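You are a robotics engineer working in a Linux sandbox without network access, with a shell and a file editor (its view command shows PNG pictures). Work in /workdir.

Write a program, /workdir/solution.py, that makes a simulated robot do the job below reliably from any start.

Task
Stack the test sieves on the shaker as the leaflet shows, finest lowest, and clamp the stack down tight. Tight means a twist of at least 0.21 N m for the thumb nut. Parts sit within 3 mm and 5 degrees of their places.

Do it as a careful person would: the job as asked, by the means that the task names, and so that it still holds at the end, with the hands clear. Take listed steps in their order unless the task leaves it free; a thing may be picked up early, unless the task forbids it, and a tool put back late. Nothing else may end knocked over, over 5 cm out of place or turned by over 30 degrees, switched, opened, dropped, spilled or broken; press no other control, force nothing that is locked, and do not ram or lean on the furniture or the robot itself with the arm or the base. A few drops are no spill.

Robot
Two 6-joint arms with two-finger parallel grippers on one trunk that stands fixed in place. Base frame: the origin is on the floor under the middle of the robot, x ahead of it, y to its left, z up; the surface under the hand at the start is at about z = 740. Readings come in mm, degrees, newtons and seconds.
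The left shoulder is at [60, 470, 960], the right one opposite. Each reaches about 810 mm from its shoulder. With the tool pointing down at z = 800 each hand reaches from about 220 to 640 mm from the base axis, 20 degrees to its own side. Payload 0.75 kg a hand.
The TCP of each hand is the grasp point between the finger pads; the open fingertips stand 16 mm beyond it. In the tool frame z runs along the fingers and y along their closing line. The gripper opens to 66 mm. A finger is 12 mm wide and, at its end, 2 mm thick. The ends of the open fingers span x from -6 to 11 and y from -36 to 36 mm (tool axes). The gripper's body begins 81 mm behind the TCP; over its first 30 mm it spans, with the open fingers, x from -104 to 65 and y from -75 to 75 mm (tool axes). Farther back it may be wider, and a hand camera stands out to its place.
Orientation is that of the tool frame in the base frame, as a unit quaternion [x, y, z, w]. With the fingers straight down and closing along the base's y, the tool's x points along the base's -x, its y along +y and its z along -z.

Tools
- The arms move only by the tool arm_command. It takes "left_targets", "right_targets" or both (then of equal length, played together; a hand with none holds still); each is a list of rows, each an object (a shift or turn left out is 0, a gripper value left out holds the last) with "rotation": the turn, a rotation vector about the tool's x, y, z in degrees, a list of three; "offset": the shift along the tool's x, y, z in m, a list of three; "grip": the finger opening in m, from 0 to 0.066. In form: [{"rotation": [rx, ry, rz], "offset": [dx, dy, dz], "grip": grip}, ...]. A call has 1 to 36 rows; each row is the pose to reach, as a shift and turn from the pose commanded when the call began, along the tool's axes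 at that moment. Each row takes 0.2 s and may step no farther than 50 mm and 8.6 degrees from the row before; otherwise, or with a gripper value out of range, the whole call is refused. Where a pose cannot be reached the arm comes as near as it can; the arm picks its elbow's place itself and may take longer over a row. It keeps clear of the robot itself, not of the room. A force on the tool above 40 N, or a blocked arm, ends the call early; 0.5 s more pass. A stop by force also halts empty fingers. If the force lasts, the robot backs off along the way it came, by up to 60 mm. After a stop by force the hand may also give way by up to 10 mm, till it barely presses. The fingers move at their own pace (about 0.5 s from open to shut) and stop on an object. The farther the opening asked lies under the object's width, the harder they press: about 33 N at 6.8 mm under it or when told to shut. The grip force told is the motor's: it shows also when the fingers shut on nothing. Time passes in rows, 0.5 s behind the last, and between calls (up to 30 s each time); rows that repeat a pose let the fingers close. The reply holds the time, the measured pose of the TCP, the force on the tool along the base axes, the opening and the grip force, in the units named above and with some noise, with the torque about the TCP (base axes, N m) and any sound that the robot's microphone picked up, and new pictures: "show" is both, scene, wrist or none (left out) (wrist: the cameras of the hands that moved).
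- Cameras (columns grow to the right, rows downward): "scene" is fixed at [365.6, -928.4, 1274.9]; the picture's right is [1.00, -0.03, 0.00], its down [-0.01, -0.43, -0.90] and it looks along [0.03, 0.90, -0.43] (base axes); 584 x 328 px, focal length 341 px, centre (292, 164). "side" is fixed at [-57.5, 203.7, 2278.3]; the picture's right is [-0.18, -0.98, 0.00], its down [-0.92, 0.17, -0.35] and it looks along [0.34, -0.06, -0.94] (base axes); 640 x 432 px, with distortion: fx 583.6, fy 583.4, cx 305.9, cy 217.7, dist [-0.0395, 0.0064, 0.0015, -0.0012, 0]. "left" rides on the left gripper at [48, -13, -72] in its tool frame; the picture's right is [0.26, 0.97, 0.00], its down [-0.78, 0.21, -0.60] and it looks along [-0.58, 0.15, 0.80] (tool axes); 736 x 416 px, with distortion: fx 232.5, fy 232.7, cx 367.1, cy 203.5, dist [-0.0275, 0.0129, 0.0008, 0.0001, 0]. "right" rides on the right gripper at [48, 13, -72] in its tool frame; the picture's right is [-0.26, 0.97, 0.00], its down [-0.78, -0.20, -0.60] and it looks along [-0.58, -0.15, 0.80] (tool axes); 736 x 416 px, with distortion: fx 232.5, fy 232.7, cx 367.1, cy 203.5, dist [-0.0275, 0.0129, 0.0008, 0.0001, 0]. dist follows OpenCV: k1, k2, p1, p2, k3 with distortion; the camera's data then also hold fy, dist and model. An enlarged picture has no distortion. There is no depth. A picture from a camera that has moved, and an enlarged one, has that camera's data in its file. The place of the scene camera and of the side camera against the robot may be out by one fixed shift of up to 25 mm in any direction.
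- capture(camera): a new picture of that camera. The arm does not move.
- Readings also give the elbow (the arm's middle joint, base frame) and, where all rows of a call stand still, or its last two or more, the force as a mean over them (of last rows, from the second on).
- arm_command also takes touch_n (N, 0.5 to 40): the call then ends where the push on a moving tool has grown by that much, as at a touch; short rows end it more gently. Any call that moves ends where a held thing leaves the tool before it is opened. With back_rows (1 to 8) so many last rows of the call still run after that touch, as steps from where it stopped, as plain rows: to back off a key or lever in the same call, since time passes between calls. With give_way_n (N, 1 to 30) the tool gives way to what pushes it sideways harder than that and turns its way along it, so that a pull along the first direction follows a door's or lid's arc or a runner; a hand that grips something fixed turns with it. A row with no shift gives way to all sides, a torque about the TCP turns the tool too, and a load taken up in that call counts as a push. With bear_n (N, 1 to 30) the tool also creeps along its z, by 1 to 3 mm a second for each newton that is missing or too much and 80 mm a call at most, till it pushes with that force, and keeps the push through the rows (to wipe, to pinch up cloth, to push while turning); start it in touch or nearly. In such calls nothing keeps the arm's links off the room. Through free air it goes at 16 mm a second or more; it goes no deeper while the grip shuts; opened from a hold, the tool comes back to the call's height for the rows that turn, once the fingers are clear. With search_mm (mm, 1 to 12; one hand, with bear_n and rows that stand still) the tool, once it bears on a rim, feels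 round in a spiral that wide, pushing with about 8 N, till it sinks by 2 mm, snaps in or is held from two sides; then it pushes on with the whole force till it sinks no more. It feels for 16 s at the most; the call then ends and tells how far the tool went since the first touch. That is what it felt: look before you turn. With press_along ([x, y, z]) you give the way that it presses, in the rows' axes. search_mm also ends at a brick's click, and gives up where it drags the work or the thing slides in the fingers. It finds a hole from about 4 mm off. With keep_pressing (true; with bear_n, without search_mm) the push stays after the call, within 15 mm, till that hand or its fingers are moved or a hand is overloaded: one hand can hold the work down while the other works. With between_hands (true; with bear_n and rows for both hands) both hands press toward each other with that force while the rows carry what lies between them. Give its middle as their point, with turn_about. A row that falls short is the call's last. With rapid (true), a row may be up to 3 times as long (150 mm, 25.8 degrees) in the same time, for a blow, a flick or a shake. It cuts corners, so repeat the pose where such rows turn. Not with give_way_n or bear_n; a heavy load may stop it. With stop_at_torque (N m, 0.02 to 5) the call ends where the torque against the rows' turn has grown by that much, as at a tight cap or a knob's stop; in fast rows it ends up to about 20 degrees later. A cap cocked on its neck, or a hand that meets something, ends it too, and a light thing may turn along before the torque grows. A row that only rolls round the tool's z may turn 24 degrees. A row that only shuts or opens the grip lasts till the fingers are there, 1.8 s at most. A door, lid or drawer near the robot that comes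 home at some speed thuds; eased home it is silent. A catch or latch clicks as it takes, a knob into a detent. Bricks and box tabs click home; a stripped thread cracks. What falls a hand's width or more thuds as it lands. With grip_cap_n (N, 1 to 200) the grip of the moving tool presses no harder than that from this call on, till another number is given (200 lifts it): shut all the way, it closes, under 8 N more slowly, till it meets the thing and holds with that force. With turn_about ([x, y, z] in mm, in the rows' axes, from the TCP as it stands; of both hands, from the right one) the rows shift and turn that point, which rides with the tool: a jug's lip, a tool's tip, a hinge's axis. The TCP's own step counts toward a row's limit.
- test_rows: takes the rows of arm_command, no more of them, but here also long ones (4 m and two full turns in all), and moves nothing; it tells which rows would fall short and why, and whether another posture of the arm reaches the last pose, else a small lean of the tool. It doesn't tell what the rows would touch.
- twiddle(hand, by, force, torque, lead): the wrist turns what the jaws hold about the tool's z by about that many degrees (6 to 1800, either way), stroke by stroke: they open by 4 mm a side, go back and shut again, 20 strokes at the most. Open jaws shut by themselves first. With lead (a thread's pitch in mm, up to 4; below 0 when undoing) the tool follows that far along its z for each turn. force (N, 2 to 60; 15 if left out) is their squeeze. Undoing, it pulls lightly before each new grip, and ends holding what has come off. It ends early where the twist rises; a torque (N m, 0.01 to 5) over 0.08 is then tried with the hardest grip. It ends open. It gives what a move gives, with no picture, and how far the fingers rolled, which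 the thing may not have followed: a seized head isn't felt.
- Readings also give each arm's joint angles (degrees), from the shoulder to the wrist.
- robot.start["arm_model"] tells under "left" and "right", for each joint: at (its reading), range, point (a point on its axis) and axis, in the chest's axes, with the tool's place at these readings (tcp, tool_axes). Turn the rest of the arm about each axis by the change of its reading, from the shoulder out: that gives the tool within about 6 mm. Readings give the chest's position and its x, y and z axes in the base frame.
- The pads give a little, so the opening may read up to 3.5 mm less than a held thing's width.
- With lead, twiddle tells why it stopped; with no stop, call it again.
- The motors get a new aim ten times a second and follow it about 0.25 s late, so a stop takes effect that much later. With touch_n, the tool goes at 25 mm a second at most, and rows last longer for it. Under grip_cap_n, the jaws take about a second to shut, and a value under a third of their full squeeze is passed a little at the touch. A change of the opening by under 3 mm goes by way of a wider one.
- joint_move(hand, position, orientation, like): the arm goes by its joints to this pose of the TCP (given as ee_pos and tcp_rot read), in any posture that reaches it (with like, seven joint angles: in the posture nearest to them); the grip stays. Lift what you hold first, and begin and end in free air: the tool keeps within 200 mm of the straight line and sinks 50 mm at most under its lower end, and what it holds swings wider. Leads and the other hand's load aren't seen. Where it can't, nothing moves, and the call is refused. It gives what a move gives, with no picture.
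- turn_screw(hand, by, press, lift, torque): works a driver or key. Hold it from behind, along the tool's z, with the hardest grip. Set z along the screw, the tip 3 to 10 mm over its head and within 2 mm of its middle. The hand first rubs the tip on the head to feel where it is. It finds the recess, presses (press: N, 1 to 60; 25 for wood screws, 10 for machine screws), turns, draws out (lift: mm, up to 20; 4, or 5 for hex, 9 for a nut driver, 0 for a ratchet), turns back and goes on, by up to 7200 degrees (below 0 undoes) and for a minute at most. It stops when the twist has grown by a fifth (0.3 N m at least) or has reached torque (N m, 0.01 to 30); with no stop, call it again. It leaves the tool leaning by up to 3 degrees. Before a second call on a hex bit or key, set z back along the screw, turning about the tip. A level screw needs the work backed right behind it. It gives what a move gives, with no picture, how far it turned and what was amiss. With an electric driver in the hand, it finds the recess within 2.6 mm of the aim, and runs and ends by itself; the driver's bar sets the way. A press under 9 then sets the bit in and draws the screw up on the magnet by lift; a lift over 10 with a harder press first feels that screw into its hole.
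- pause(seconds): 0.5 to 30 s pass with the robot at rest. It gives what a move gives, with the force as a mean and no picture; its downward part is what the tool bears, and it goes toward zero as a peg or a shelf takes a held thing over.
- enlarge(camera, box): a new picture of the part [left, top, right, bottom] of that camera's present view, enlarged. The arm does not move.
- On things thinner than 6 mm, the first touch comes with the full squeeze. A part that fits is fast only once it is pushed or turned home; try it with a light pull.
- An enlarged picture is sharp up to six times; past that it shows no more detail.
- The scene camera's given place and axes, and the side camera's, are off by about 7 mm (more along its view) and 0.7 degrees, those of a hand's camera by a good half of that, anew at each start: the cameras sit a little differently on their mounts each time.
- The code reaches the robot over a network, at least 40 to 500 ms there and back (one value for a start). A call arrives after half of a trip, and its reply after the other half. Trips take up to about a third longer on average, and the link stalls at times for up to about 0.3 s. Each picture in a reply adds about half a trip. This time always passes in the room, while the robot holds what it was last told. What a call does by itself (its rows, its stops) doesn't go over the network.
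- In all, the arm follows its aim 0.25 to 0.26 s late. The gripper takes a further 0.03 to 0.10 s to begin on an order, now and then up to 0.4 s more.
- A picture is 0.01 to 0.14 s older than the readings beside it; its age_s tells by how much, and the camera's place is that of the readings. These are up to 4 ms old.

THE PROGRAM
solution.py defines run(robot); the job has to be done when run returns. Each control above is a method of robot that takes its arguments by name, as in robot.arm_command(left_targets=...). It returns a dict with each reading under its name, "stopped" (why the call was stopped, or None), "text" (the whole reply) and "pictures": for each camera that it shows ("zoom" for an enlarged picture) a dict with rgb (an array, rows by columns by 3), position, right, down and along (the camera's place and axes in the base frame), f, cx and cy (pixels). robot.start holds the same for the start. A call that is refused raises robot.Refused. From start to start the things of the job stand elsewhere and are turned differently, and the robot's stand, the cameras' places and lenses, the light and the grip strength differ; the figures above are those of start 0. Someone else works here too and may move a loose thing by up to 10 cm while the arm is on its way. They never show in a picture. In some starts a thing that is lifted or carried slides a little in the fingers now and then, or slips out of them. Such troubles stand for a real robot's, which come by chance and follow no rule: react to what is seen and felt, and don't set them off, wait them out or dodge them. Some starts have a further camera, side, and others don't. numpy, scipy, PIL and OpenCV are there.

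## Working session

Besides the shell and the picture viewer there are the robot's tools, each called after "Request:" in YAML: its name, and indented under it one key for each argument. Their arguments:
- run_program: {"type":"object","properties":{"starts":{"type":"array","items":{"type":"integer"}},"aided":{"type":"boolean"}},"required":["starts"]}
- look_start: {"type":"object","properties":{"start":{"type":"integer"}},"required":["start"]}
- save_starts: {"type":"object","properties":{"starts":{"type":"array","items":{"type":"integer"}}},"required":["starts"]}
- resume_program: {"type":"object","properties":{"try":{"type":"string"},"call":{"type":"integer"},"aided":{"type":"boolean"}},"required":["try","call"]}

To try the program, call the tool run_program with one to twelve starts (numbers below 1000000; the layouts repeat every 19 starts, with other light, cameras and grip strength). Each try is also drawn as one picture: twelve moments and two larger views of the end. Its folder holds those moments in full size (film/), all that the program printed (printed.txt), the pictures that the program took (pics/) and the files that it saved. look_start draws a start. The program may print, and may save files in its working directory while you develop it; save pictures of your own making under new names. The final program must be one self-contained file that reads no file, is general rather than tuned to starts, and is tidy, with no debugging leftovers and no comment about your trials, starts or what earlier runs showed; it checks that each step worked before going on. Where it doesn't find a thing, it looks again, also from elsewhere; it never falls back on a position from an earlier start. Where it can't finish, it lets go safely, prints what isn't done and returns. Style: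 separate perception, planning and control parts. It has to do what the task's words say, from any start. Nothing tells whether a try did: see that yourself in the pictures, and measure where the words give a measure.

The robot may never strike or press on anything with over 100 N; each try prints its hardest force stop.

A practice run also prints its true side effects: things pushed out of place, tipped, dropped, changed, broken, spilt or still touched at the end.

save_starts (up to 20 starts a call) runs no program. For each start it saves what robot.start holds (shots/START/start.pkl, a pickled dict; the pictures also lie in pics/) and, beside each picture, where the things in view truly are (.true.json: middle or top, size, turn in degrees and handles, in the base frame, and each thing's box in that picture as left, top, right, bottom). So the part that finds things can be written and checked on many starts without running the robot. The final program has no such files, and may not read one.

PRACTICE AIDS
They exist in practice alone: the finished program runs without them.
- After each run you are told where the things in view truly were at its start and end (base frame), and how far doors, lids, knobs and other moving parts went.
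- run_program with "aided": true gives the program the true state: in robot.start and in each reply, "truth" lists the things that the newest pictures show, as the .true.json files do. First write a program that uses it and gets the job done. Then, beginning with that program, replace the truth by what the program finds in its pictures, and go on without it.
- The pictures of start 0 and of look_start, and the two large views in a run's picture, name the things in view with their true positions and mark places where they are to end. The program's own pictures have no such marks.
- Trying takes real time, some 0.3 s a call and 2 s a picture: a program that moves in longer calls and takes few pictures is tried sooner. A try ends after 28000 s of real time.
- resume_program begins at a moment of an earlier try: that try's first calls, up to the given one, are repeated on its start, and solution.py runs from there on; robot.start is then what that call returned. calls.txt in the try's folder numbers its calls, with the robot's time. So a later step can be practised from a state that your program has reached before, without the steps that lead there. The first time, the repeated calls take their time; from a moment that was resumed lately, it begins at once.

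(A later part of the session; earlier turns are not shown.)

```bash
cd /workdir; cat src/f_plan.py
```

```text
# ---------------------------------------------------------------- planning

def box_points(low, high, spacing):
    """Points on the faces of a box."""
    axes = [np.linspace(a, b, 2 + int((b - a) / spacing)) for a, b in zip(low, high)]
    points = np.stack(np.meshgrid(*axes), -1).reshape(-1, 3)
    return points[((points == low) | (points == high)).any(1)]


def gripper_points(opening):
    """Points on the gripper, in the tool frame."""
    points = [box_points((-30, -75, -105), (30, 75, -81), 9), box_points((-104, -22, -150), (-30, 22, -108), 9),
              box_points((40, -25, -92), (66, 25, -68), 9), box_points((-38, -45, -215), (38, 45, -105), 16)]
    for rise, side in itertools.product(np.arange(0, 95, 6.0), (-1, 1)):
        y = sorted(side * (opening / 2 + np.array([0, Fingers.thickness + 0.47 * rise])))
        points.append(box_points((max(-30, Fingers.far - 0.38 * rise), y[0], Fingers.tip - rise),
                                 (min(30, Fingers.near + 0.33 * rise), y[1], Fingers.tip - rise), 9))
    return np.unique(np.vstack(points), axis=0)


class Grip:
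    """A way to hold a part: which hand, how it leans, and its spin about the part's upright axis."""

    def __init__(self, hand, shape, twist, lean, spin):
        self.hand, self.shape, self.twist, self.lean, self.spin = hand, shape, twist, lean, spin
        self.style = hand, twist, lean

    def spun(self, spin):
        return Grip(self.hand, self.shape, self.twist, self.lean, spin)

    def tool(self, pose):
        """The tool's pose on a part at pose; the spin counts from the base's x.

        Leaning fingers grip higher, so that their lowest corner stays as high.
        """
        higher = shift(z=5 * (math.cos(self.lean) + abs(math.sin(self.lean)) - 1))
        return (pose @ turn_z(self.spin - heading(pose)) @ shift(*self.shape.pinch) @ higher
                @ tool_down(self.twist, self.lean) @ inv(Fingers.pinch))


class Move:
    """One pick and place: the grip, the turn on the way, and the spot on the table if it is only a stopover."""

    def __init__(self, cost, grip, turn, spot=None):
        self.cost, self.grip, self.turn, self.spot = cost, grip, turn, spot


class Planner:
    SPINS = np.arange(24) * 15 * DEG
    WIDE, ROOMY = 30.0, 12.0
    BEAM = block((-500, -2000, 0), (176, 2000, 865))
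    STACKED = [prism(Sieve.radius, 0, 155), block((-12, -95, 172), (12, 95, 204))]

    def __init__(self, belief):
        self.belief, self.bodies = belief, belief.bodies
        self.clouds, self.reserved, self.backdrop, self.busy = {}, [], None, None

    @contextmanager
    def minding(self, hand):
        """Plans made inside keep clear of this arm, where it is now."""
        self.busy = hand
        try:
            yield
        finally:
            self.busy = None

    def fence(self):
        """The leaflet leans back behind the parts on the left: marks that space as one to stay out of."""
        x, y = self.bodies["shaker"].pose[:2, 3]
        back = max([x + 120] + [body.pose[0, 3] + min(body.shape.radius, 40) for body in self.belief.known()
                               if body.pose[1, 3] > y + 60]) + 25 - x
        slope = 28 * DEG
        self.backdrop = np.array([[-math.cos(slope), 0, math.sin(slope), back * math.cos(slope) + 45 * math.sin(slope)],
                                  [0, -1, 0, 0], [0, 0, 1, -225]])

    def gap(self, points, skip=()):
        """How far these points stay from the things that stand about, up to WIDE."""
        least = self.WIDE
        for body in self.belief.known():
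            if body.holder or body in skip:
                continue
            shaker = body.name == "shaker"
            local = carry(inv(body.pose), points[points[:, 2] < body.pose[2, 3] + (230 if shaker else 0) + 1.5 * self.WIDE])
            if shaker and len(local) and self.backdrop is not None:
                behind = distance_to(self.backdrop, local).min()
                least = min(least, max(behind, 18 + behind / 3))
            local = local[(abs(local[:, :2]) < body.shape.radius + self.WIDE).all(1)]
            if len(local):
                solids = body.shape.solids + (self.reserved if shaker else [])
                least = min(least, *(distance_to(solid, local).min() for solid in solids))
        return least

    def clearance(self, hand, q, opening, skip=(), table=False):
        """How far the hand, its forearm and its load stay from other things, and from the robot's beam."""
        size = 4 * math.ceil(opening / 4)
        if size not in self.clouds:
            self.clouds[size] = gripper_points(size)
        tool, frames = self.belief.tool(hand, q), self.belief.chains[hand].frames(q)
        forearm = np.linspace(frames[2, :3, 3], frames[3, :3, 3], 24)
        side = 35 * frames[2, :3, 1]
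        points = [carry(tool, self.clouds[size])] + [forearm + k * side - (0, 0, 40) for k in (-1, -0.5, 0, 0.5, 1)]
        for load in self.belief.known():
            if load.holder == hand:
                top = load.shape.stencil[::3, :3]
                points.append(carry(tool @ load.pose, np.r_[top, top * (1, 1, 0) - (0, 0, load.shape.height)]))
        points = np.vstack(points)
        gaps = [self.gap(points, skip), distance_to(self.BEAM, points).min(), points[:, 2].min() - TABLE_Z if table else self.WIDE]
        if self.busy == OTHER[hand]:
            gaps.append(cdist(points, self.belief.chains[self.busy].bones(self.belief.postures[self.busy])).min() - 90)
        return min(gaps)

    def cost(self, hand, tool, opening, skip=(), rises=(0, 30), least=4.0):
        """What it costs to stand at this pose and straight above it; infinite where that cannot be done."""
        chain, total = self.belief.chains[hand], 0.0
        if chain.too_far(tool):
            return math.inf
        postures = [self.belief.posture_for(hand, shift(z=rise) @ tool, 1) for rise in rises]
        if min(map(chain.room, postures)) < 2.5 * DEG:
            return math.inf
        for q in postures:
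            gap = self.clearance(hand, q, opening, skip=skip)
            if gap < least:
                return math.inf
            total += (max(0, 20 - gap) / 10) ** 2 + (max(0, 22 * DEG - chain.room(q, 12 * DEG)) / (10 * DEG)) ** 2 + 0.03 * q[5] ** 2
        return total / len(rises)

    def grips(self, shape, spins):
        return [Grip(hand, shape, twist, lean * DEG, spin)
                for hand, twist, lean, spin in itertools.product(HANDS, shape.twists, shape.leans, spins)]

    def grip_cost(self, body, grip, pose, rises=(0, 30)):
        blind = 2.0 if body.name not in RINGS and grip.lean < 0 else 0.0
        return self.cost(grip.hand, grip.tool(pose), grip.shape.opening, (body,), rises) + (grip.lean / (32 * DEG)) ** 2 + blind

    def ranked(self, body, grips, pose, rises=(0, 30)):
        costs = [(self.grip_cost(body, grip, pose, rises), grip) for grip in grips]
        return sorted((pair for pair in costs if pair[0] < math.inf), key=lambda pair: pair[0])

    def spins_on(self, body, pose):
        return heading(pose) + (np.array([0, math.pi]) if body.shape.period else self.SPINS)

    def spins_for(self, body, end_spin, end):
        """The spins at which to take a part so that it comes to lie as end does."""
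        if body.shape.period or body.label_known:
            return end_spin - heading(end) + heading(body.pose) + np.array([0, math.pi])
        return self.SPINS

    def spots(self, body, effort):
        """Free places on the table round the shaker, with their crowding; effort says which come first."""
        x, y = self.bodies["shaker"].pose[:2, 3]
        radius = min(body.shape.radius, 60)
        disc = np.vstack([circle(r, TABLE_Z + 6, 16)[:, :3] for r in (radius, radius / 2, 1)])
        places = np.array(list(itertools.product(np.arange(-185, 70, 17) + x, np.arange(-340, 400, 17) + y)))
        gaps = np.array([self.gap(disc + (*place, 0), (body,)) for place in places])
        order = 2.5 * (self.WIDE - gaps) + [effort(place) for place in places]
        order[gaps < 11] = math.inf
        while order.min() < math.inf:
            best = order.argmin()
            yield upright(*places[best], TABLE_Z + body.shape.height), ((self.WIDE - gaps[best]) / 15) ** 2
            order[norm(places - places[best], axis=1) < 40] = math.inf

    def resting_place(self, hand, body):
        """A free place on the table, near by, where the hand can put down what it holds."""
        now = self.belief.place(body)
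        for spot, _ in self.spots(body, lambda place: norm(place - now[:2, 3])):
            for turn in sorted(wrap(self.SPINS[::2]), key=abs):
                pose = spot @ turn_z(heading(now) + turn)
                if self.cost(hand, pose @ inv(body.pose), body.shape.opening) < 4:
                    return pose
        raise Trouble(f"no free place to put the {body.name} down")

    def move(self, body, seat, endings):
        """The next move toward the seat, where endings are the grips that work there, with their costs."""
        best, costs = Move(math.inf, None, 0), {}
        for cost, ending in endings:
            for spin in self.spins_for(body, ending.spin, seat) if cost < best.cost else ():
                total = cost + self.kept_cost(costs, body, ending.spun(spin), body.pose)
                if total < best.cost:
                    best = Move(total, ending.spun(spin), ending.spin - spin)
        if endings and best.cost > endings[0][0] + 5:
            best = min(best, self.stopover(body, seat, endings), key=lambda move: move.cost)
        if not best.grip:
            raise Trouble(f"no way to bring the {body.name} to its place")
        return best

    def kept_cost(self, costs, body, grip, pose):
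        key = grip.style, round(grip.spin / DEG) % 360
        if key not in costs:
            costs[key] = self.grip_cost(body, grip, pose)
        return costs[key]

    def lies(self, body, grips, pose, spot):
        """The cheapest move between pose and spot for each way that the part may lie at the spot."""
        best, costs = {}, {}
        for (cost, grip), spin in itertools.product(grips, self.SPINS):
            lie = round((heading(pose) + spin - grip.spin) / DEG) % 180 if body.shape.period or body.label_known else 0
            cost += self.kept_cost(costs, body, grip.spun(spin), spot)
            if cost < (best[lie].cost if lie in best else math.inf):
                best[lie] = Move(cost, grip, spin - grip.spin, spot)
        return best

    def stopover(self, body, seat, endings):
        """A move to a place on the table from which the part can be taken to its seat."""
        def varied(grips):
            styles = list(dict.fromkeys(grip.style for _, grip in grips))
            styles = [style for hand in HANDS for style in [style for style in styles if style[0] == hand][:5]]
            return [pair for pair in grips if pair[1].style in styles]

        best = Move(math.inf, None, 0)
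        picks = varied(self.ranked(body, self.grips(body.shape, self.spins_on(body, body.pose)), body.pose))
        if not picks:
            return best
        shoulders = [self.belief.chains[grips[0][1].hand].shoulder[:2] for grips in (picks, endings)]
        spots = self.spots(body, lambda place: max(480, *(norm(place - shoulder) for shoulder in shoulders)))
        for tried, (spot, crowding) in enumerate(itertools.islice(spots, 30)):
            if best.grip and tried > 4:
                break
            onward = self.lies(body, varied(endings), seat, spot)
            for lie, move in self.lies(body, picks if onward else [], body.pose, spot).items():
                move.cost += 1.5 + crowding + (onward[lie].cost if lie in onward else math.inf)
                best = min(best, move, key=lambda move: move.cost)
        return best

    def margin(self, grip, pose, skip):
        """The room for error in a grip on a part at pose: to the things around, or to the joints' limits."""
        chain, tool = self.belief.chains[grip.hand], grip.tool(pose)
        if chain.too_far(tool):
            return -math.inf
        q = self.belief.posture_for(grip.hand, tool, 1)
        room = 3.5 * chain.room(q) / DEG
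        return room if room < -10 else min(room, self.clearance(grip.hand, q, grip.shape.opening, skip=skip))

    def loose(self):
        return [body for body in self.belief.known() if body.name != "shaker" and not body.placed]

    def ease(self, body, pose, enough=ROOMY):
        """The margin, up to enough, of the best grip on a part that lies alone at pose when the stack is built."""
        best, skip, self.reserved = -math.inf, self.loose(), self.STACKED
        for grip in self.grips(body.shape, self.spins_on(body, pose)):
            best = max(best, self.margin(grip, pose, skip))
            if best >= enough:
                break
        self.reserved = []
        return min(best, enough)

    def removal(self, body):
        """A move that takes a part to a free place at the front, if it can be gripped well where it is."""
        picks = [(cost, grip) for cost, grip in self.ranked(body, self.grips(body.shape, self.spins_on(body, body.pose)), body.pose)
                 if self.margin(grip, body.pose, (body,)) >= self.ROOMY][:8]
        if not picks:
            return None
        shoulder, front = self.belief.chains[picks[0][1].hand].shoulder[:2], self.bodies["shaker"].pose[0, 3]
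        spots = self.spots(body, lambda place: max(480, norm(place - shoulder)) + 3 * max(0, place[0] - front))
        moves = [(move.cost + crowding, move) for spot, crowding in itertools.islice(spots, 5)
                 for move in self.lies(body, picks, body.pose, spot).values()]
        if not moves:
            raise Trouble(f"no free place for the {body.name}")
        return min(moves, key=lambda pair: pair[0])[1]

    def hooking(self, ring):
        """The roomiest grip that hooks a far ring, and where it sets in, from the ring's middle."""
        def setting(grip, angles):
            side, swerve, lean = np.clip(angles, (-720, -Hook.swerve, -52), (720, Hook.swerve, 52)) * DEG
            grip, aside = Grip(grip.hand, Hook, grip.twist, lean, side + swerve), Hook.aside * toward(side)
            return max(self.margin(grip, shift(*ring.pose[:3, 3] + aside), (ring,)), -99), grip, aside

        seeds = [(grip, np.array([side, grip.spin, grip.lean]) / DEG) for side in self.SPINS
                 for grip in self.grips(Hook, (-Hook.swerve * DEG, Hook.swerve * DEG))]
        found = []
        for grip, angles in sorted(seeds, key=lambda seed: -setting(*seed)[0])[:6]:
            simplex = angles - np.r_[np.zeros((1, 3)), np.diag((10, 8, 3) * np.sign(angles + 0.1))]
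            found.append(setting(grip, minimize(lambda x: -setting(grip, x)[0], angles, method="Nelder-Mead",
                                                options={"initial_simplex": simplex, "maxfev": 80}).x))
        margin, grip, aside = max(found, key=lambda option: option[0])
        if margin < 3:
            raise Trouble(f"the {ring.name} lies out of reach")
        return grip, aside

    def rake_grip(self, yoke):
        """The best grip for taking up the yoke as a rake."""
        def cost(grip):
            arc = Rake.arc(grip.tool(yoke.pose), yoke.pose @ turn_z(grip.spin - heading(yoke.pose)),
                           Rake.raised, Rake.raised_lean - grip.lean)
            return abs(grip.lean) + sum(self.cost(grip.hand, tool, Rake.opening, (yoke,)) for tool in arc[::4])

        grip = min(self.grips(Rake, self.spins_on(yoke, yoke.pose)), key=cost)
        if cost(grip) == math.inf:
            raise Trouble("the yoke cannot be taken by its end")
        return grip

    def raking(self, yoke, nut, length=75.0):
        """The next pull with the held yoke that brings a nut nearer: its course, the yoke's pitch and skew, and the way."""
        hand, best = yoke.holder, (math.inf, None)
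        inward = (self.belief.chains[hand].shoulder - nut.pose[:3, 3]) * (1, 1, 0)
        rim = carry(nut.pose, circle(Nut.radius, -6, 24)[:, :3])
        for course in sorted(np.arange(48) * 7.5 * DEG, key=lambda course: -toward(course) @ inward)[:24]:
            way = length * toward(course)
            lane = self.gap(np.vstack([rim + share * way for share in np.linspace(0.2, 1, 6)]), (nut,))
            effort = ((self.WIDE - lane) / 10) ** 2 - 6 * toward(course) @ inward / norm(inward)
            for pitch, skew in itertools.product(np.array([72, 64, 56, 48, 40]) * DEG, np.arange(-32, 33, 8) * DEG):
                total = effort + (skew / (24 * DEG)) ** 2 + (pitch / (16 * DEG) - 4) ** 2 / 2
                tool = Rake.behind(nut.pose, course, pitch, skew) @ inv(yoke.pose)
                for step in (0, 0, 0), (0, 0, 35), way / 2, way:
                    if lane > 5 and total < best[0]:
                        total += self.cost(hand, shift(*step) @ tool, Yoke.width, (nut,), (0,), 8)
                if lane > 5:
                    best = min(best, (total, (course, pitch, skew), way), key=lambda option: option[0])
        if best[1] is None:
            raise Trouble(f"no free way to draw the {nut.name} out")
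        return best[1:]

    def sweep(self, nut):
        """The best way to turn a nut on its stud: grips that follow each other clockwise."""
        best, spins = (math.inf, None), np.arange(150, -151, -10) * DEG
        for hand, lean in itertools.product(HANDS, [lean for lean in Nut.leans if lean >= 0]):
            grips = [Grip(hand, nut.shape, 0, lean * DEG, spin) for spin in spins]
            costs = [self.cost(hand, grip.tool(nut.pose), Nut.opening, (nut,), (8, 0), 1) for grip in grips]
            runs = [(np.mean(costs[a:b]) + max(costs[a:b]) / 2 + 30 / (b - a - 1) + (lean / 32) ** 2, grips[a:b])
                    for a, b in itertools.combinations(range(len(spins) + 1), 2) if 5 < b - a < 20]
            best = min(best, *runs, key=lambda run: run[0])
        if best[1] is None:
            raise Trouble(f"no room to turn the {nut.name}")
        return best[1]

    def viewpoint(self, hand, target, opening, slant, distances, dislike):
        """A tool pose for a look at the target, and its cost.

        The line of sight slants by this angle from the fingers; dislike gives a cost for the eye's place.
        """
        x, y, _ = target - self.belief.chains[hand].shoulder
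        ahead, mount, best = math.atan2(y, x), self.belief.mount(hand), (math.inf, None)
        for (far, distance), lean, swing in itertools.product(enumerate(distances), (22, 8, 36), (0, -30, 30, -60, 60)):
            tool = tool_down(ahead + swing * DEG, lean * DEG)
            ray = (tool @ turn_y(-slant))[:3, 2]
            eye = target - distance * ray
            effort = 0.8 * far + abs(lean - 22) / 25 + abs(swing) / 100 + dislike(eye)
            if effort < best[0]:
                tool[:3, 3] = eye - (tool @ mount)[:3, 3]
                effort += self.cost(hand, tool, opening, rises=(0,), least=18)
                effort += (self.WIDE - self.gap(np.linspace(target - 60 * ray, eye, 30))) / 12
                best = min(best, (effort, tool), key=lambda pair: pair[0])
        return best

    def straight(self, hand, start, end):
        """Postures along the straight line between two tool poses, without the first."""
        step = to_step(inv(start) @ end)
        count = 1 + int(max(norm(step[:3]) / 15, norm(step[3:]) / (8 * DEG)))
        return [self.belief.posture_for(hand, blend(start, end, (i + 1) / count)) for i in range(count)]

    def route(self, hand, goal, opening):
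        """Postures that take the tool to goal well clear of everything, by way of one free pose near each end."""
        chain, start = self.belief.chains[hand], self.belief.tool(hand)
        end = self.belief.posture_for(hand, goal)
        if chain.room(end) < 1.5 * DEG:
            raise Trouble("a pose is out of reach")
        ends = [self.clearance(hand, q, opening, table=True) for q in (self.belief.postures[hand], end)]

        def risk(path, floor):
            if min(map(chain.room, path)) < min(1.5 * DEG, chain.room(self.belief.postures[hand]) - DEG):
                return math.inf
            gaps = np.array([self.clearance(hand, q, opening, table=True) for q in path])
            return math.inf if gaps.min() < floor else (np.maximum(0, 24 - gaps) ** 2).sum()

        def ways_out(pose, gap):
            inward = (chain.shoulder - pose[:3, 3]) * (1, 1, 0)
            inward /= norm(inward)
            high = max(0, 1045 - pose[2, 3])
            steps = [(0, 0, 40), (0, 0, 90), (-80, 0, 25), (-110, 0, 70), 50 * inward + (0, 0, 50), 130 * inward + (0, 0, 70),
                     40 * inward + (0, 0, high), 130 * inward + (0, 0, high), (-110, 0, high)]
            found = [(0.0, [self.belief.posture_for(hand, pose)])]
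            for step in steps:
                path = found[0][1] + self.straight(hand, pose, shift(*step) @ pose)
                found.append((norm(step) + risk(path[1:], min(gap - 1.5, 8)), path))
            return [way for way in found if way[0] < math.inf]

        def span(a, b):
            return norm((a - b) * (450, 400, 300, 150, 150, 60))

        options = sorted(((out + into + span(a[-1], b[-1]), a, b) for (out, a), (into, b)
                          in itertools.product(ways_out(start, ends[0]), ways_out(goal, ends[1]))), key=lambda way: way[0])
        best, best_path = math.inf, None
        for length, a, b in options:
            if length > best:
                break
            middle = list(np.linspace(a[-1], b[-1], 2 + int(span(a[-1], b[-1]) / 15))[1:])
            length += risk(middle, min(min(ends) - 1.5, 8))
            if length < best:
                best, best_path = length, a[1:] + middle + b[-2::-1]
        if best_path is None:
            raise Trouble("no free way for the arm")
        return best_path
```

```bash
cd /workdir; cat src/g_control.py
```

```text
# ----------------------------------------------------------------- control

def read_tool(reply, hand):
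    pose = shift(*reply[hand + "_ee_pos"])
    pose[:3, :3] = Rotation.from_quat(reply[hand + "_tcp_rot"]).as_matrix()
    return pose


def read_camera(picture):
    pose = shift(*picture["position"])
    pose[:3, :3] = Rotation.from_matrix(np.c_[picture["right"], picture["down"], picture["along"]]).as_matrix()
    return pose


class Arm:
    """Drives one arm.

    plan is the posture it should be in, aim the one that the motors are told, q the one it is in. Each
    joint trails its aim by a sag under load and by its friction, on the side that it last turned to.
    """

    def __init__(self, robot, hand, belief):
        self.robot, self.hand, self.belief, self.chain = robot, hand, belief, belief.chains[hand]
        self.load, self.shut = None, False
        self.read(robot.start)
        self.forget_aim()

    def read(self, reply):
        self.opening, self.angles = reply[self.hand + "_gripper_width"], list(reply[self.hand + "_joint angles"])
        self.belief.openings[self.hand] = self.opening
        self.wrench = np.r_[reply[self.hand + "_wrist_force"], reply[self.hand + "_ft_torque"]]
        self.stand_at(read_tool(reply, self.hand))

    def stand_at(self, pose):
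        self.q = self.chain.joints(pose)
        self.belief.moved(self.hand, self.q)

    def tool(self):
        return self.belief.tool(self.hand)

    def lag(self, q):
        on_elbow = 0.49 * math.sin(q[1] + q[2]) + 0.08 * math.sin(q[1] + q[2] + q[4])
        on_shoulder = on_elbow + 0.73 * math.sin(q[1])
        sag = np.array([0, -1.28 * on_shoulder, -1.25 * on_elbow, 0, -0.07, 0])
        friction = np.array([0.25, 0.87 * max(on_shoulder, 0.3), 1.05 * on_elbow, 0.2, 0.15, 0.33])
        return (sag + self.sides * friction) * DEG

    def forget_aim(self):
        self.plan, self.aim, self.sides, self.aim_known = self.q, self.q, np.zeros(6), False

    def reset_aim(self):
        """Rows count from an aim that is not told; a move to an absolute pose makes it known."""
        self.plan = self.q
        self.glide(self.q + self.lag(self.q))

    def glide(self, aim):
        """One short move by the joints, which ends more exactly than rows do."""
        pose = self.chain.tool(aim)
        try:
            reply = self.robot.joint_move(hand=self.hand, position=pose[:3, 3].tolist(),
                                          orientation=Rotation.from_matrix(pose[:3, :3]).as_quat().tolist(),
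                                          like=self.angles)
        except self.robot.Refused:
            return self.play([aim])
        self.aim, self.aim_known = aim, True
        self.take(reply)

    def take(self, reply):
        self.read(reply)
        if reply["stopped"] or "out of reach" in reply["text"]:
            self.forget_aim()
            raise Stopped(f"the {self.hand} arm stopped: {reply['stopped'] or 'out of reach'}")

    def play(self, aims, grip=None, **options):
        """Takes the aim through these postures, a row each."""
        queue, rows = list(aims), []
        self.shut = self.shut if grip is None else grip == 0
        start = last = self.chain.tool(self.aim)
        previous = self.aim
        while queue:
            pose = self.chain.tool(queue[0])
            step, total = to_step(inv(last) @ pose), to_step(inv(start) @ pose)
            if norm(step[:3]) > 48 or norm(step[3:]) > 8.3 * DEG:
                queue.insert(0, (previous + queue[0]) / 2)
                continue
            rows.append({"offset": (total[:3] / 1000).tolist(), "rotation": (total[3:] / DEG).tolist()})
            if grip is not None:
                rows[-1]["grip"] = grip / 1000
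            previous, last = queue.pop(0), pose
            if not queue or len(rows) == 36 or norm(total[3:]) > 150 * DEG:
                reply = self.robot.arm_command(**{self.hand + "_targets": rows}, **options)
                self.aim, start, rows = previous, last, []
                self.take(reply)

    def grip(self, opening, **options):
        self.play([self.aim], opening, **options)

    def spaced(self, path, stride, swing):
        """Postures along a path from the planned one, one a row, eased in and out."""
        path = np.array([self.plan, *path])
        fine = np.vstack([path[:1]] + [np.linspace(a, b, 2 + int(abs(b - a).max() / (2 * DEG)))[1:]
                                       for a, b in zip(path, path[1:])])
        tools = [self.chain.tool(q) for q in fine]
        steps = np.array([to_step(inv(a) @ b) for a, b in zip(tools, tools[1:])])
        time = np.r_[0, np.cumsum(np.maximum(norm(steps[:, :3], axis=1) / stride, norm(steps[:, 3:], axis=1) / swing) + 1e-9)]
        count = math.ceil(time[-1] + 1) if time[-1] > 0.5 else 1
        speed = np.minimum(1, np.minimum(np.arange(count) + 1, count - np.arange(count)) / 2)
        marks = np.cumsum(speed) / speed.sum() * time[-1]
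        return np.array([np.interp(marks, time, column) for column in fine.T]).T

    def follow(self, path, stride=32.0, swing=7 * DEG, grip=None, **options):
        """Follows postures, leading each joint by its lag."""
        aims, turned = [], self.plan
        for self.plan in self.spaced(path, stride, swing):
            going = abs(self.plan - turned) > 0.06 * DEG
            self.sides = np.where(going, np.sign(self.plan - turned), self.sides)
            turned = np.where(going, self.plan, turned)
            aims.append(self.plan + self.lag(self.plan))
        self.play(aims, grip, **options)

    def lift(self, height):
        self.slide(np.array([0, 0, height]), 12.0)

    def sink(self, depth):
        """Goes straight down: the waist is given no lead, so that it stays put, and shoulder and elbow keep theirs."""
        q = self.chain.joints(shift(z=-depth) @ self.chain.tool(self.plan))
        self.sides = np.r_[0, self.sides[1:3], self.sides_for(q)[3:]]
        self.plan = q
        self.glide(q + self.lag(q))

    def slide(self, way, stride):
        """Goes straight by this way from the planned pose."""
        pose = self.belief.tool(self.hand, self.plan)
        self.follow([self.belief.posture_for(self.hand, shift(*share * way) @ pose)
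                     for share in np.linspace(0, 1, 2 + int(norm(way) / 6))[1:]], stride)

    def feel_down(self):
        """Feels round on what the load stands on until it sinks into its hole, if there is one near."""
        self.read(self.robot.arm_command(**{self.hand + "_targets": [{}] * 2}, bear_n=5, search_mm=2.5,
                                         press_along=(-self.tool()[2, :3]).tolist()))
        self.forget_aim()
        self.reset_aim()

    def sides_for(self, q):
        return np.where(abs(q - self.plan) > 0.06 * DEG, np.sign(q - self.plan), self.sides)

    def step_to(self, q):
        self.sides, self.plan = self.sides_for(q), q
        self.glide(q + self.lag(q))

    def miss(self, goal, spot):
        """The shift of a spot that rides with the tool, and the turn, that are left to the goal; base axes."""
        tool = self.tool()
        return np.r_[carry(goal, spot) - carry(tool, spot), to_step(goal @ inv(tool))[3:]]

    def dock(self, goal, spot, angle):
        """Corrects what is left to the goal; turns smaller than angle are let be.

        The arm backs off and comes down again with every joint turning the same way each time, so
        that friction leaves the same lag each time.
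        """
        miss, centre = self.miss(goal, spot), carry(self.tool(), spot)
        miss[3:] *= norm(miss[3:]) > angle
        miss[:3] *= 1 - 0.4 * np.exp(-(miss[:3] / 1.2) ** 2)
        true = shift(*centre) @ to_pose(miss) @ shift(*-centre) @ self.belief.tool(self.hand, self.plan)
        end = self.belief.posture_for(self.hand, true)
        pose = self.chain.tool(end)
        back = self.chain.joints(shift(z=8) @ pose)
        back[:3] = np.minimum(back, end - 0.5 * DEG)[:3]
        wrist = self.chain.frames(back)[3, :3, 3] - self.chain.frames(end)[3, :3, 3]
        self.step_to(self.chain.joints(shift(*wrist) @ pose))
        self.step_to(end)

    def near(self, goal, spot, across, height, angle):
        miss = self.miss(goal, spot)
        return norm(miss[:2]) < across and abs(miss[2]) < height and norm(miss[3:]) < angle

    def settle(self, goal, spot, across, height, angle, tries=5):
        for _ in range(tries):
            if self.near(goal, spot, across, height, angle):
                return True
            self.dock(goal, spot, 0.85 * angle)
        return self.near(goal, spot, across, height, angle)


class Eyes:
    """Takes pictures with the hands' cameras."""
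    AHEAD = (160, 0, 576, 235)

    def __init__(self, robot, arms):
        self.robot, self.arms = robot, arms
        self.lenses = {hand: View(hand, robot.start["pictures"][hand], arms[hand].opening) for hand in HANDS}

    def picture(self, hand, box=None):
        arm = self.arms[hand]
        if box is None:
            picture = self.robot.capture(camera=hand)["pictures"][hand]
        else:
            picture = self.robot.enlarge(camera=hand, box=[int(round(edge)) for edge in box])["pictures"]["zoom"]
        arm.stand_at(read_camera(picture) @ inv(arm.belief.mounts[hand]))
        return View(hand, picture, arm.opening)

    def on(self, hand, *bodies):
        """An enlarged picture that takes in these bodies."""
        lens, belief = self.lenses[hand], self.arms[hand].belief
        points = np.vstack([carry(belief.sight(hand, body)[0], body.shape.stencil[:, :3] - (0, 0, depth))
                            for body in bodies for depth in (0, body.shape.height)])
        pixels = np.clip(lens.project(points), 0, lens.size)
        low, high = pixels.min(0) - 16, pixels.max(0) + 16
        least = points[:, 2].min() / lens.focal[0]
        size = lens.size * np.clip(((high - low) / lens.size).max(), min(0.25 / least, 0.6), 1)
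        corner = np.clip((low + high - size) / 2, 0, lens.size - size)
        return self.picture(hand, [*corner, *(corner + size)] if size[0] < 0.9 * lens.size[0] else None)
```

```bash
cd /workdir; cat src/h_job.py
```

```text
# --------------------------------------------------------------------- job

class Job:
    STATIONS = [("left", 440, 110, 10), ("left", 335, 110, 0), ("left", 335, 480, 0), ("left", 440, 480, 10),
                ("right", 335, -290, 0), ("right", 440, -290, 10), ("right", 335, -110, 0), ("right", 410, -110, 10),
                ("left", 440, 300, 10), ("left", 335, 300, 0), ("right", 440, -470, 10), ("right", 335, -470, 0)]
    ROUNDS = [(-15, 0), (15, 16), (-40, 8)]
    SIDE = {"left": 1, "right": -1}
    ASIDE = [(0, 0), (0, 0), (0, 0), (-1, 0.6), (1, 0.6), (0, -1.2)]
    TIGHT = 0.21

    def __init__(self, robot):
        start = robot.start
        self.robot = robot
        self.belief = Belief({hand: Chain(start["arm_model"][hand], start["chest position"]) for hand in HANDS},
                             {hand: inv(read_tool(start, hand)) @ read_camera(start["pictures"][hand]) for hand in HANDS}, SHAPES)
        self.bodies, self.scene, self.planner = self.belief.bodies, Scene(self.belief), Planner(self.belief)
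        self.shaker = self.bodies["shaker"]
        self.arms = {hand: Arm(robot, hand, self.belief) for hand in HANDS}
        self.eyes = Eyes(robot, self.arms)
        self.parked, self.tight, self.studs, self.rake_rest = set(), set(), {}, None

    # Moving

    def go(self, hand, goal, opening=None):
        """Takes one hand to a pose by a free way, after getting the other out of the way."""
        for other in set(HANDS) - {hand} - self.parked:
            self.park(other)
        self.parked.discard(hand)
        self.travel(self.arms[hand], goal, opening)

    def travel(self, arm, goal, opening=None):
        if not arm.aim_known:
            arm.reset_aim()
        with self.planner.minding(OTHER[arm.hand]):
            path = self.planner.route(arm.hand, goal, max(opening or 0, arm.opening))
        arm.follow(path, grip=opening)

    def park(self, hand):
        self.travel(self.arms[hand], shift(320, 430 * self.SIDE[hand], 1080) @ tool_down(0))
        self.parked.add(hand)

    # Looking

    def survey(self, wanted):
        """Looks over the table, from one station after another, until these things are found."""
        for (swing, farther), (hand, x, y, lean) in itertools.product(self.ROUNDS, self.STATIONS):
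            if all(body.pose is not None for body in wanted):
                return
            pose = shift(x, y, 1060 - lean) @ tool_down(self.SIDE[hand] * swing * DEG, (lean + farther) * DEG)
            if self.planner.cost(hand, pose, 4, rises=(0,)) < math.inf:
                self.go(hand, pose, 4)
                view = self.eyes.picture(hand, Eyes.AHEAD)
                self.scene.sweep(view)
                self.read_labels(view)
                if self.shaker.pose is not None:
                    self.planner.fence()
        for body in wanted:
            if body.pose is None:
                raise Trouble(f"the {body.name} is not to be seen")

    def read_labels(self, view):
        for name in RINGS[1:]:
            body = self.bodies[name]
            if body.pose is not None and not (body.label_known or body.placed or body.holder) and self.scene.shown(view, body) > 0.8:
                self.scene.read_label(view, body)

    def inspect(self, body, eyes=()):
        """Takes a close look at a part on the table, from elsewhere than these eyes; returns the picture."""
        options = {hand: self.planner.viewpoint(hand, body.pose[:3, 3], 4, 18 * DEG, (160, 220, 300),
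                                                lambda eye: sum(9 for other in eyes if norm(eye - other) < 60))
                   for hand in HANDS}
        hand = min(HANDS, key=lambda hand: options[hand][0])
        if options[hand][1] is not None:
            self.go(hand, options[hand][1], 4)
            view = self.eyes.on(hand, body)
            self.find_again(view, body)
            return view

    def find_labels(self, body):
        """Looks at a sieve from one or two sides, to find its labels."""
        eyes = []
        while body.name in RINGS[1:] and not body.label_known and len(eyes) < 2:
            view = self.inspect(body, eyes)
            if view is None:
                return
            eyes.append(self.belief.camera(view.hand)[:3, 3])
            self.scene.read_label(view, body)

    def watcher(self, arm, angle):
        """Brings the other hand to where it sees this one's load from the side, and returns it.

        It looks at about this angle to the holder's own view.
        """
        other, target = self.arms[OTHER[arm.hand]], self.belief.place(arm.load)[:3, 3]
        across = (turn_z(heading(arm.tool()) + angle))[:3, 1]
        with self.planner.minding(arm.hand):
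            _, tool = self.planner.viewpoint(other.hand, target, 66, 55 * DEG, (260, 330, 400),
                                             lambda eye: 4 * abs((eye - target) @ across / norm(eye - target)))
        if tool is None:
            raise Trouble(f"no view of the {arm.load.name} from the side")
        self.parked.discard(other.hand)
        self.travel(other, tool, 66)
        return other

    def find_again(self, view, body):
        """Tracks a part that should stand on the table, or gives it up for lost."""
        if not self.scene.track(view, body, 0.65):
            body.pose = None
            self.scene.sweep(self.eyes.picture(view.hand))
            raise Trouble(f"the {body.name} is not where it was")

    def holds(self, arm, view):
        return arm.opening > arm.load.shape.width - 5 and self.scene.track_load(view, arm.load)

    def check_load(self, arm, view):
        if not self.holds(arm, view):
            raise Trouble(f"the {arm.load.name} is not in the hand")

    def track_stack(self, view):
        placed = sorted((body for body in self.belief.known() if body.placed), key=lambda body: body.pose[2, 3])
        for body in [self.shaker] + placed[-3 if self.bodies["yoke"].placed else -2:]:
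            self.scene.track(view, body, 0.7, 0.04 if body is self.shaker else 0.12)
        for y in (-Shaker.span, Shaker.span) if self.bodies["cover"].placed else ():
            self.scene.track(view, self.shaker, 0.7, 0.15, Stud(y))

    # Picking and placing

    def come_down(self, arm, goal, opening, look, spot=Fingers.pinch[:3, 3], heights=(45, 17)):
        """Brings the tool down to goal(), looking from two heights on the way; spot is the point that matters."""
        high, low = (shift(z=height) for height in heights)
        self.go(arm.hand, high @ goal(), opening)
        look()
        arm.dock(low @ goal(), spot, 0)
        look()
        arm.settle(low @ goal(), spot, 1.5, 3, 1.5 * DEG, 3)
        arm.sink(-arm.miss(goal(), spot)[2])

    def approach(self, body, grip, aside=np.zeros(3)):
        """Brings the open fingers round a part; a hook sets in aside from the part's middle."""
        arm, spin = self.arms[grip.hand], grip.spin - heading(body.pose)
        self.come_down(arm, lambda: shift(*aside) @ grip.spun(heading(body.pose) + spin).tool(body.pose), grip.shape.opening,
                       lambda: self.find_again(self.eyes.on(arm.hand, body), body))

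    def hold(self, arm, body, pose, doubt):
        """Notes that the fingers have closed on a part, which is now about at pose."""
        arm.load, body.placed = body, False
        self.belief.assume(body, inv(arm.tool()) @ pose, doubt * np.array((1.2, 1.2, 0.8, 1.5, 1.5, 0.7)), arm.hand)

    def pick(self, body, grip, aside=np.zeros(3)):
        arm = self.arms[grip.hand]
        self.approach(body, grip, aside)
        arm.grip(0)
        drawn = aside + (grip.shape.pinch[0] - body.shape.pinch[0]) * toward(grip.spin)
        self.hold(arm, body, shift(*drawn) @ body.pose, 1 + norm(drawn) / 15)
        arm.lift(22)
        self.check_load(arm, self.eyes.on(arm.hand, body))

    def release(self, arm, rest, spread):
        """Opens the fingers and lifts them off the part, which should stay at rest."""
        body = arm.load
        arm.grip(body.shape.opening)
        arm.load = None
        self.belief.assume(body, rest, spread)
        arm.lift(30)
        return self.scene.track(self.eyes.on(arm.hand, body), body, 0.65)

    def leave(self, arm):
        """Lets go of a part that stands on the table."""
        body, now = arm.load, self.belief.place(arm.load)
        if not self.release(arm, upright(*now[:2, 3], TABLE_Z + body.shape.height, heading(now)), (2, 2, 0.1, 0.1, 0.1, 1)):
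            body.pose = None

    def set_down(self, arm, spot):
        body = arm.load
        self.go(arm.hand, shift(z=25) @ spot @ inv(body.pose))
        self.check_load(arm, self.eyes.on(arm.hand, body))
        arm.dock(shift(z=8) @ spot @ inv(body.pose), body.pose[:3, 3], 0)
        arm.sink(self.belief.place(body)[2, 3] - spot[2, 3] + 2.5)
        self.leave(arm)

    def recover(self):
        """Gets both hands empty."""
        for arm in self.arms.values():
            body = arm.load
            if not arm.aim_known and arm.shut:
                arm.reset_aim()
            if body and not self.holds(arm, self.eyes.on(arm.hand, body)):
                arm.load = body.pose = body.holder = None
            if arm.load and self.rake_rest:
                self.lay_rake_down(arm)
            elif arm.load:
                arm.lift(body.shape.entry + 10)
                self.set_down(arm, self.planner.resting_place(arm.hand, body))
            elif arm.shut:
                arm.grip(min(arm.opening + 18, 66))
                arm.lift(30)
        self.rake_rest = None

    def seat(self, body, yaw=0.0):
        """Where a part belongs, a nut before it is turned down; yaw counts from the shaker's x."""
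        if body.name in NUTS:
            return self.shaker.pose @ upright(0, self.studs[body.name], Shaker.tip + Nut.height - Nut.entry, yaw)
        order = STACK + ("yoke",)
        below = [self.bodies[name] for name in order[:order.index(body.name)]]
        height = Shaker.ring + sum(part.shape.pitch for part in below + [body])
        off = np.zeros(2)
        if below and body.name in STACK:
            off = (inv(self.shaker.pose) @ below[-1].pose)[:2, 3]
            off *= max(0, 1 - 0.4 / (norm(off) + 1e-9))
        return self.shaker.pose @ upright(*off, height, yaw)

    def look_at_load(self, arm, watcher):
        view = self.eyes.on(arm.hand, arm.load)
        self.check_load(arm, view)
        self.track_stack(view)
        if watcher:
            view = self.eyes.on(watcher.hand, arm.load)
            self.track_stack(view)
            self.scene.track(view, arm.load, 0.7)

    def line_up(self, arm, watcher, goal):
        """Brings the held part to goal(), looking and correcting until it is there."""
        body = arm.load
        for _ in range(5):
            self.look_at_load(arm, watcher)
            tool, spot = goal() @ inv(body.pose), carry(body.pose, np.array([0, 0, -body.shape.height]))
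            close = arm.near(tool, spot, 2.5, 4, 2 * DEG)
            if not arm.near(tool, spot, 5, 8, 4 * DEG):
                arm.dock(shift(z=2) @ tool, spot, 0)
            elif arm.settle(tool, spot, 0.65, 1.8, 1.0 * DEG) and close:
                return

    def lower(self, arm, goal):
        """Lowers the held part, first only a little way in, and tells whether it got down into its seat."""
        body = arm.load

        def height():
            return self.belief.place(body)[2, 3] - goal[2, 3]

        arm.sink(height() - body.shape.entry + 3.5)
        if height() > body.shape.entry - 1.7 and body.name not in STACK:
            arm.feel_down()
        for push, enough in ((1, 1.6), (1.5, 2.6)):
            if height() > body.shape.entry - 1.2:
                break
            arm.sink(height() + push)
            if height() < enough:
                return True
        arm.lift(goal[2, 3] + body.shape.entry + 9 - (self.belief.tool(arm.hand, arm.plan) @ body.pose)[2, 3])
        return False

    def centre(self, arm):
        """Each ring has some play in the one below: draws the held one to the shaker's axis."""
        for _ in range(3):
            off = (inv(self.shaker.pose) @ self.belief.place(arm.load))[:2, 3]
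            if norm(off) < 1.0:
                break
            way = -self.shaker.pose[:3, :2] @ off * min(1, 1.5 / norm(off))
            arm.step_to(self.belief.posture_for(arm.hand, shift(*way) @ self.belief.tool(arm.hand, arm.plan)))

    def insert(self, arm, yaw):
        """Brings the held part into its seat, and sees that it stays there."""
        body, watcher = arm.load, None
        entry = body.shape.entry

        def goal(rise):
            return shift(z=rise) @ self.seat(body, yaw)

        self.go(arm.hand, goal(entry + 20) @ inv(body.pose))
        if body.name not in STACK:
            self.look_at_load(arm, self.watcher(arm, 0))
        for attempt, aside in enumerate(self.ASIDE):
            if body.name not in STACK or attempt > 1:
                watcher = self.watcher(arm, (attempt + 1) * 90 * DEG)
            self.line_up(arm, watcher, lambda: shift(*aside) @ goal(entry + 2.5))
            if self.lower(arm, goal(0)):
                break
        else:
            raise Trouble(f"the {body.name} does not go in")
        if body.name in STACK[1:]:
            self.centre(arm)
        seen = self.release(arm, goal(0), body.shape.settling)
        off = inv(goal(0)) @ body.pose
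        if not seen or abs(off[2, 3]) > 1.8 or off[2, 3] + body.shape.radius * math.sin(tilt(off)) > 3.4:
            raise Trouble(f"the {body.name} does not sit in its place")
        self.belief.assume(body, goal(0) @ upright(*off[:2, 3], 0, heading(off)), (0.25, 0.25, 0.1, 0.1, 0.1, 0.3))
        body.placed = True

    def take(self, body, end, endings):
        """Gets a part into a hand with one of the grips that work at the pose end, by way of stopovers if need be.

        Returns the arm, and the part's heading when it is there.
        """
        for _ in range(4):
            self.survey([body])
            self.find_labels(body)
            move = self.planner.move(body, end, endings)
            arm, yaw = self.arms[move.grip.hand], heading(body.pose) + move.turn
            self.pick(body, move.grip)
            if move.spot is None:
                return arm, yaw
            self.set_down(arm, move.spot @ turn_z(yaw))
        raise Trouble(f"the {body.name} does not get to its place")

    def stack(self, body):
        seat = self.seat(body, 90 * DEG if body.name == "yoke" else 0)
        grips = self.planner.grips(body.shape, self.planner.spins_on(body, seat))
        arm, yaw = self.take(body, seat, self.planner.ranked(body, grips, seat, (0, body.shape.entry + 16)))
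        self.insert(arm, yaw - heading(self.shaker.pose))

    # Fetching from behind the shaker

    def move_away(self, body):
        """Takes a part to a free place at the front, and tells whether an ordinary grip could."""
        move = self.planner.removal(body)
        if move:
            yaw = heading(body.pose) + move.turn
            self.pick(body, move.grip)
            self.set_down(self.arms[move.grip.hand], move.spot @ turn_z(yaw))
        return bool(move)

    def hook_out(self, ring):
        grip, aside = self.planner.hooking(ring)
        self.pick(ring, grip, aside)
        self.set_down(self.arms[grip.hand], self.planner.resting_place(grip.hand, ring))

    def pivot(self, arm, angle, lean):
        """Swings the held yoke between the fingers, about its tip, which rests on the table."""
        yoke, tool = arm.load, self.belief.tool(arm.hand, arm.plan)
        arc = Rake.arc(tool, tool @ yoke.pose, angle, lean)
        arm.follow([self.belief.posture_for(arm.hand, pose) for pose in arc[1:]], 12.0)
        yoke.pose = inv(arc[-1]) @ Rake.stood(tool @ yoke.pose, angle)
        self.belief.loosen(yoke, (2, 0.5, 2, 1.5, 3, 1), Fingers.pinch)

    def take_rake(self, yoke):
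        """Takes the yoke by one end with a light grip, stands it up and then holds it fast."""
        grip = self.planner.rake_grip(yoke)
        arm, lean = self.arms[grip.hand], Rake.raised_lean - grip.lean
        self.belief.respin(yoke, grip.spin - heading(yoke.pose))
        self.approach(yoke, grip)
        self.rake_rest = yoke.pose, lean
        try:
            arm.grip(0, grip_cap_n=Rake.light_grip)
            self.hold(arm, yoke, yoke.pose, 1)
            self.pivot(arm, Rake.raised, lean)
        finally:
            arm.grip(0, grip_cap_n=200)
        arm.lift(22)
        self.check_load(arm, self.eyes.on(arm.hand, yoke))
        return arm

    def lay_rake_down(self, arm):
        yoke, (rest, lean) = arm.load, self.rake_rest
        self.go(arm.hand, shift(z=25) @ Rake.stood(rest, Rake.raised) @ inv(yoke.pose))
        arm.lift(-25)
        self.pivot(arm, -Rake.raised, -lean)
        self.rake_rest = None
        self.leave(arm)

    def rake_out(self, nut):
        """Draws a nut out from behind the shaker with the yoke, pull by pull."""
        yoke = self.bodies["yoke"]
        self.survey([yoke, nut])
        arm = self.take_rake(yoke)

        def look():
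            view = self.eyes.on(arm.hand, yoke, nut)
            self.check_load(arm, view)
            if self.scene.shown(view, nut) > 0.6:
                self.find_again(view, nut)

        for _ in range(8):
            if self.planner.ease(nut, nut.pose, 1.5 * Planner.ROOMY) >= 1.5 * Planner.ROOMY:
                break
            angles, way = self.planner.raking(yoke, nut)
            self.come_down(arm, lambda: Rake.behind(nut.pose, *angles) @ inv(yoke.pose), None, look,
                           carry(yoke.pose, Rake.tip), (36, 22))
            arm.slide(way * (1 + Rake.slack / norm(way)), 8.0)
            arm.slide(-way * Rake.slack / norm(way) + (0, 0, 24), 12.0)
            self.belief.assume(nut, shift(*way) @ nut.pose, (18, 18, 0.1, 0.1, 0.1, 1))
            look()
        self.lay_rake_down(arm)
        self.inspect(nut)

    def fetch(self, body):
        """Sees to it that a part lies where it can be gripped at any stage of the job.

        A nut that no grip reaches has to wait until the rings are out of the way.
        """
        for _ in range(3):
            self.survey([body])
            if self.planner.ease(body, body.pose) >= Planner.ROOMY or self.move_away(body):
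                return
            if body.name in RINGS:
                self.hook_out(body)
            elif body.name in NUTS and self.bodies["cover"].placed and not self.bodies["yoke"].placed:
                self.rake_out(body)
            else:
                return
        raise Trouble(f"the {body.name} does not come within reach")

    # Screwing

    def gap_under(self, arm, nut):
        """Looks how far a nut on its stud still is above the yoke."""
        self.belief.loosen(nut, (0, 0, 1.2, 0, 0, 0))
        view = self.eyes.on(arm.hand, nut)
        self.track_stack(view)
        return (inv(self.shaker.pose) @ nut.pose)[2, 3] - Nut.height - Shaker.shoulder - Yoke.height

    def swing(self, arm, nut, grips, press=0.0, **options):
        """Takes the hand round a nut's axis through these grips."""
        arm.follow([self.belief.posture_for(arm.hand, shift(z=-press) @ grip.tool(nut.pose)) for grip in grips],
                   swing=8 * DEG, **options)

    def stroke(self, arm, nut, sweep, press):
        """Grips the nut, turns it on and goes back; tells whether it turned freely all the way."""
        arm.settle(sweep[0].tool(nut.pose), Fingers.pinch[:3, 3], 2.5, 2.5, 2 * DEG, 2)
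        arm.grip(0)
        try:
            self.swing(arm, nut, sweep[1:], press, stop_at_torque=0.3)
        except Stopped:
            arm.grip(Nut.opening)
            arm.reset_aim()
            spin = heading(arm.tool() @ turn_y(math.pi))
            self.swing(arm, nut, [grip for grip in sweep[::-1] if grip.spin > spin] or sweep[:1])
            return False
        arm.grip(Nut.opening)
        nut.pose = shift(z=-Nut.lead * (sweep[0].spin - sweep[-1].spin) / (2 * math.pi)) @ nut.pose
        self.swing(arm, nut, sweep[-2::-1])
        return True

    def tighten(self, arm, nut, sweep):
        """Turns the nut on in small steps, and tells what twist it bore beyond the joints' friction."""
        start = max(1, len(sweep) // 2 - 3)
        self.swing(arm, nut, sweep[1:start + 1])
        friction, twists = arm.wrench[5], [0.0]
        arm.grip(0)
        for spin in np.arange(sweep[start].spin, max(sweep[-1].spin, sweep[start].spin - 55 * DEG), -3 * DEG)[1:]:
            self.swing(arm, nut, [sweep[0].spun(spin)])
            twists.append(arm.wrench[5] - friction)
            if min(twists[-2:]) > 2 * self.TIGHT:
                break
        arm.grip(Nut.opening)
        self.swing(arm, nut, [grip for grip in sweep[::-1] if grip.spin > spin])
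        return sorted(twists)[-2]

    def screw(self, nut):
        """Runs a nut down its stud, stroke by stroke, and tightens it."""
        sweep = self.planner.sweep(nut)
        arm = self.arms[sweep[0].hand]
        self.go(arm.hand, shift(z=25) @ sweep[0].tool(nut.pose), Nut.opening)
        gap = self.gap_under(arm, nut)
        arm.dock(sweep[0].tool(nut.pose), Fingers.pinch[:3, 3], 0)
        for _ in range(24):
            strokes = math.ceil(min(1.2, max(gap, 0.1) / Nut.lead) * 2 * math.pi / (sweep[0].spin - sweep[-1].spin))
            free = all(self.stroke(arm, nut, sweep, 2.0 if gap > 5 else 0.0) for _ in range(strokes))
            before, gap = gap, self.gap_under(arm, nut)
            stuck = not free or gap > before - 0.15
            if stuck and gap < 1.5 and self.tighten(arm, nut, sweep) > 1.45 * self.TIGHT:
                return arm.lift(35)
        raise Trouble(f"the {nut.name} does not get tight")

    # The whole job

    def persist(self, step, *arguments, tries=8):
        """Does a step, and after trouble clears up and does it again."""
        for tries_left in reversed(range(tries)):
            try:
                self.recover()
                return step(*arguments)
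            except (Trouble, self.robot.Refused, np.linalg.LinAlgError) as trouble:
                if not tries_left:
                    raise Trouble(str(trouble)) from trouble

    def begin(self):
        for hand in HANDS:
            self.scene.track_fingers(self.eyes.lenses[hand])
        self.persist(self.survey, self.bodies.values(), tries=2)
        for name in STACK + NUTS:
            self.persist(self.fetch, self.bodies[name], tries=4)

    def build(self):
        for name in STACK:
            self.persist(self.stack, self.bodies[name])

    def clamp(self):
        for name in NUTS:
            self.persist(self.fetch, self.bodies[name], tries=4)
        self.persist(self.stack, self.bodies["yoke"])
        nuts = sorted((self.bodies[name] for name in NUTS), key=lambda nut: 0 if nut.pose is None else nut.pose[1, 3])
        self.studs = {nuts[0].name: -Shaker.span, nuts[1].name: Shaker.span}
        for nut in nuts:
            self.persist(self.stack, nut)
            self.persist(self.screw, nut)
            self.tight.add(nut.name)

    def undone(self):
        return ([f"{name} not in place" for name in STACK + ("yoke",) + NUTS if not self.bodies[name].placed]
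                + [f"{name} not tight" for name in NUTS if name not in self.tight])

    def run(self):
        try:
            self.begin()
            self.build()
            self.clamp()
            print("The sieves are stacked and clamped.")
        except Trouble as trouble:
            print(f"Not finished: {trouble}. Left: {', '.join(self.undone())}.")
        for hand in HANDS:
            try:
                self.persist(self.park, hand, tries=3)
            except Trouble as trouble:
                print(f"The {hand} hand is not clear: {trouble}.")


def run(robot):
    Job(robot).run()
```

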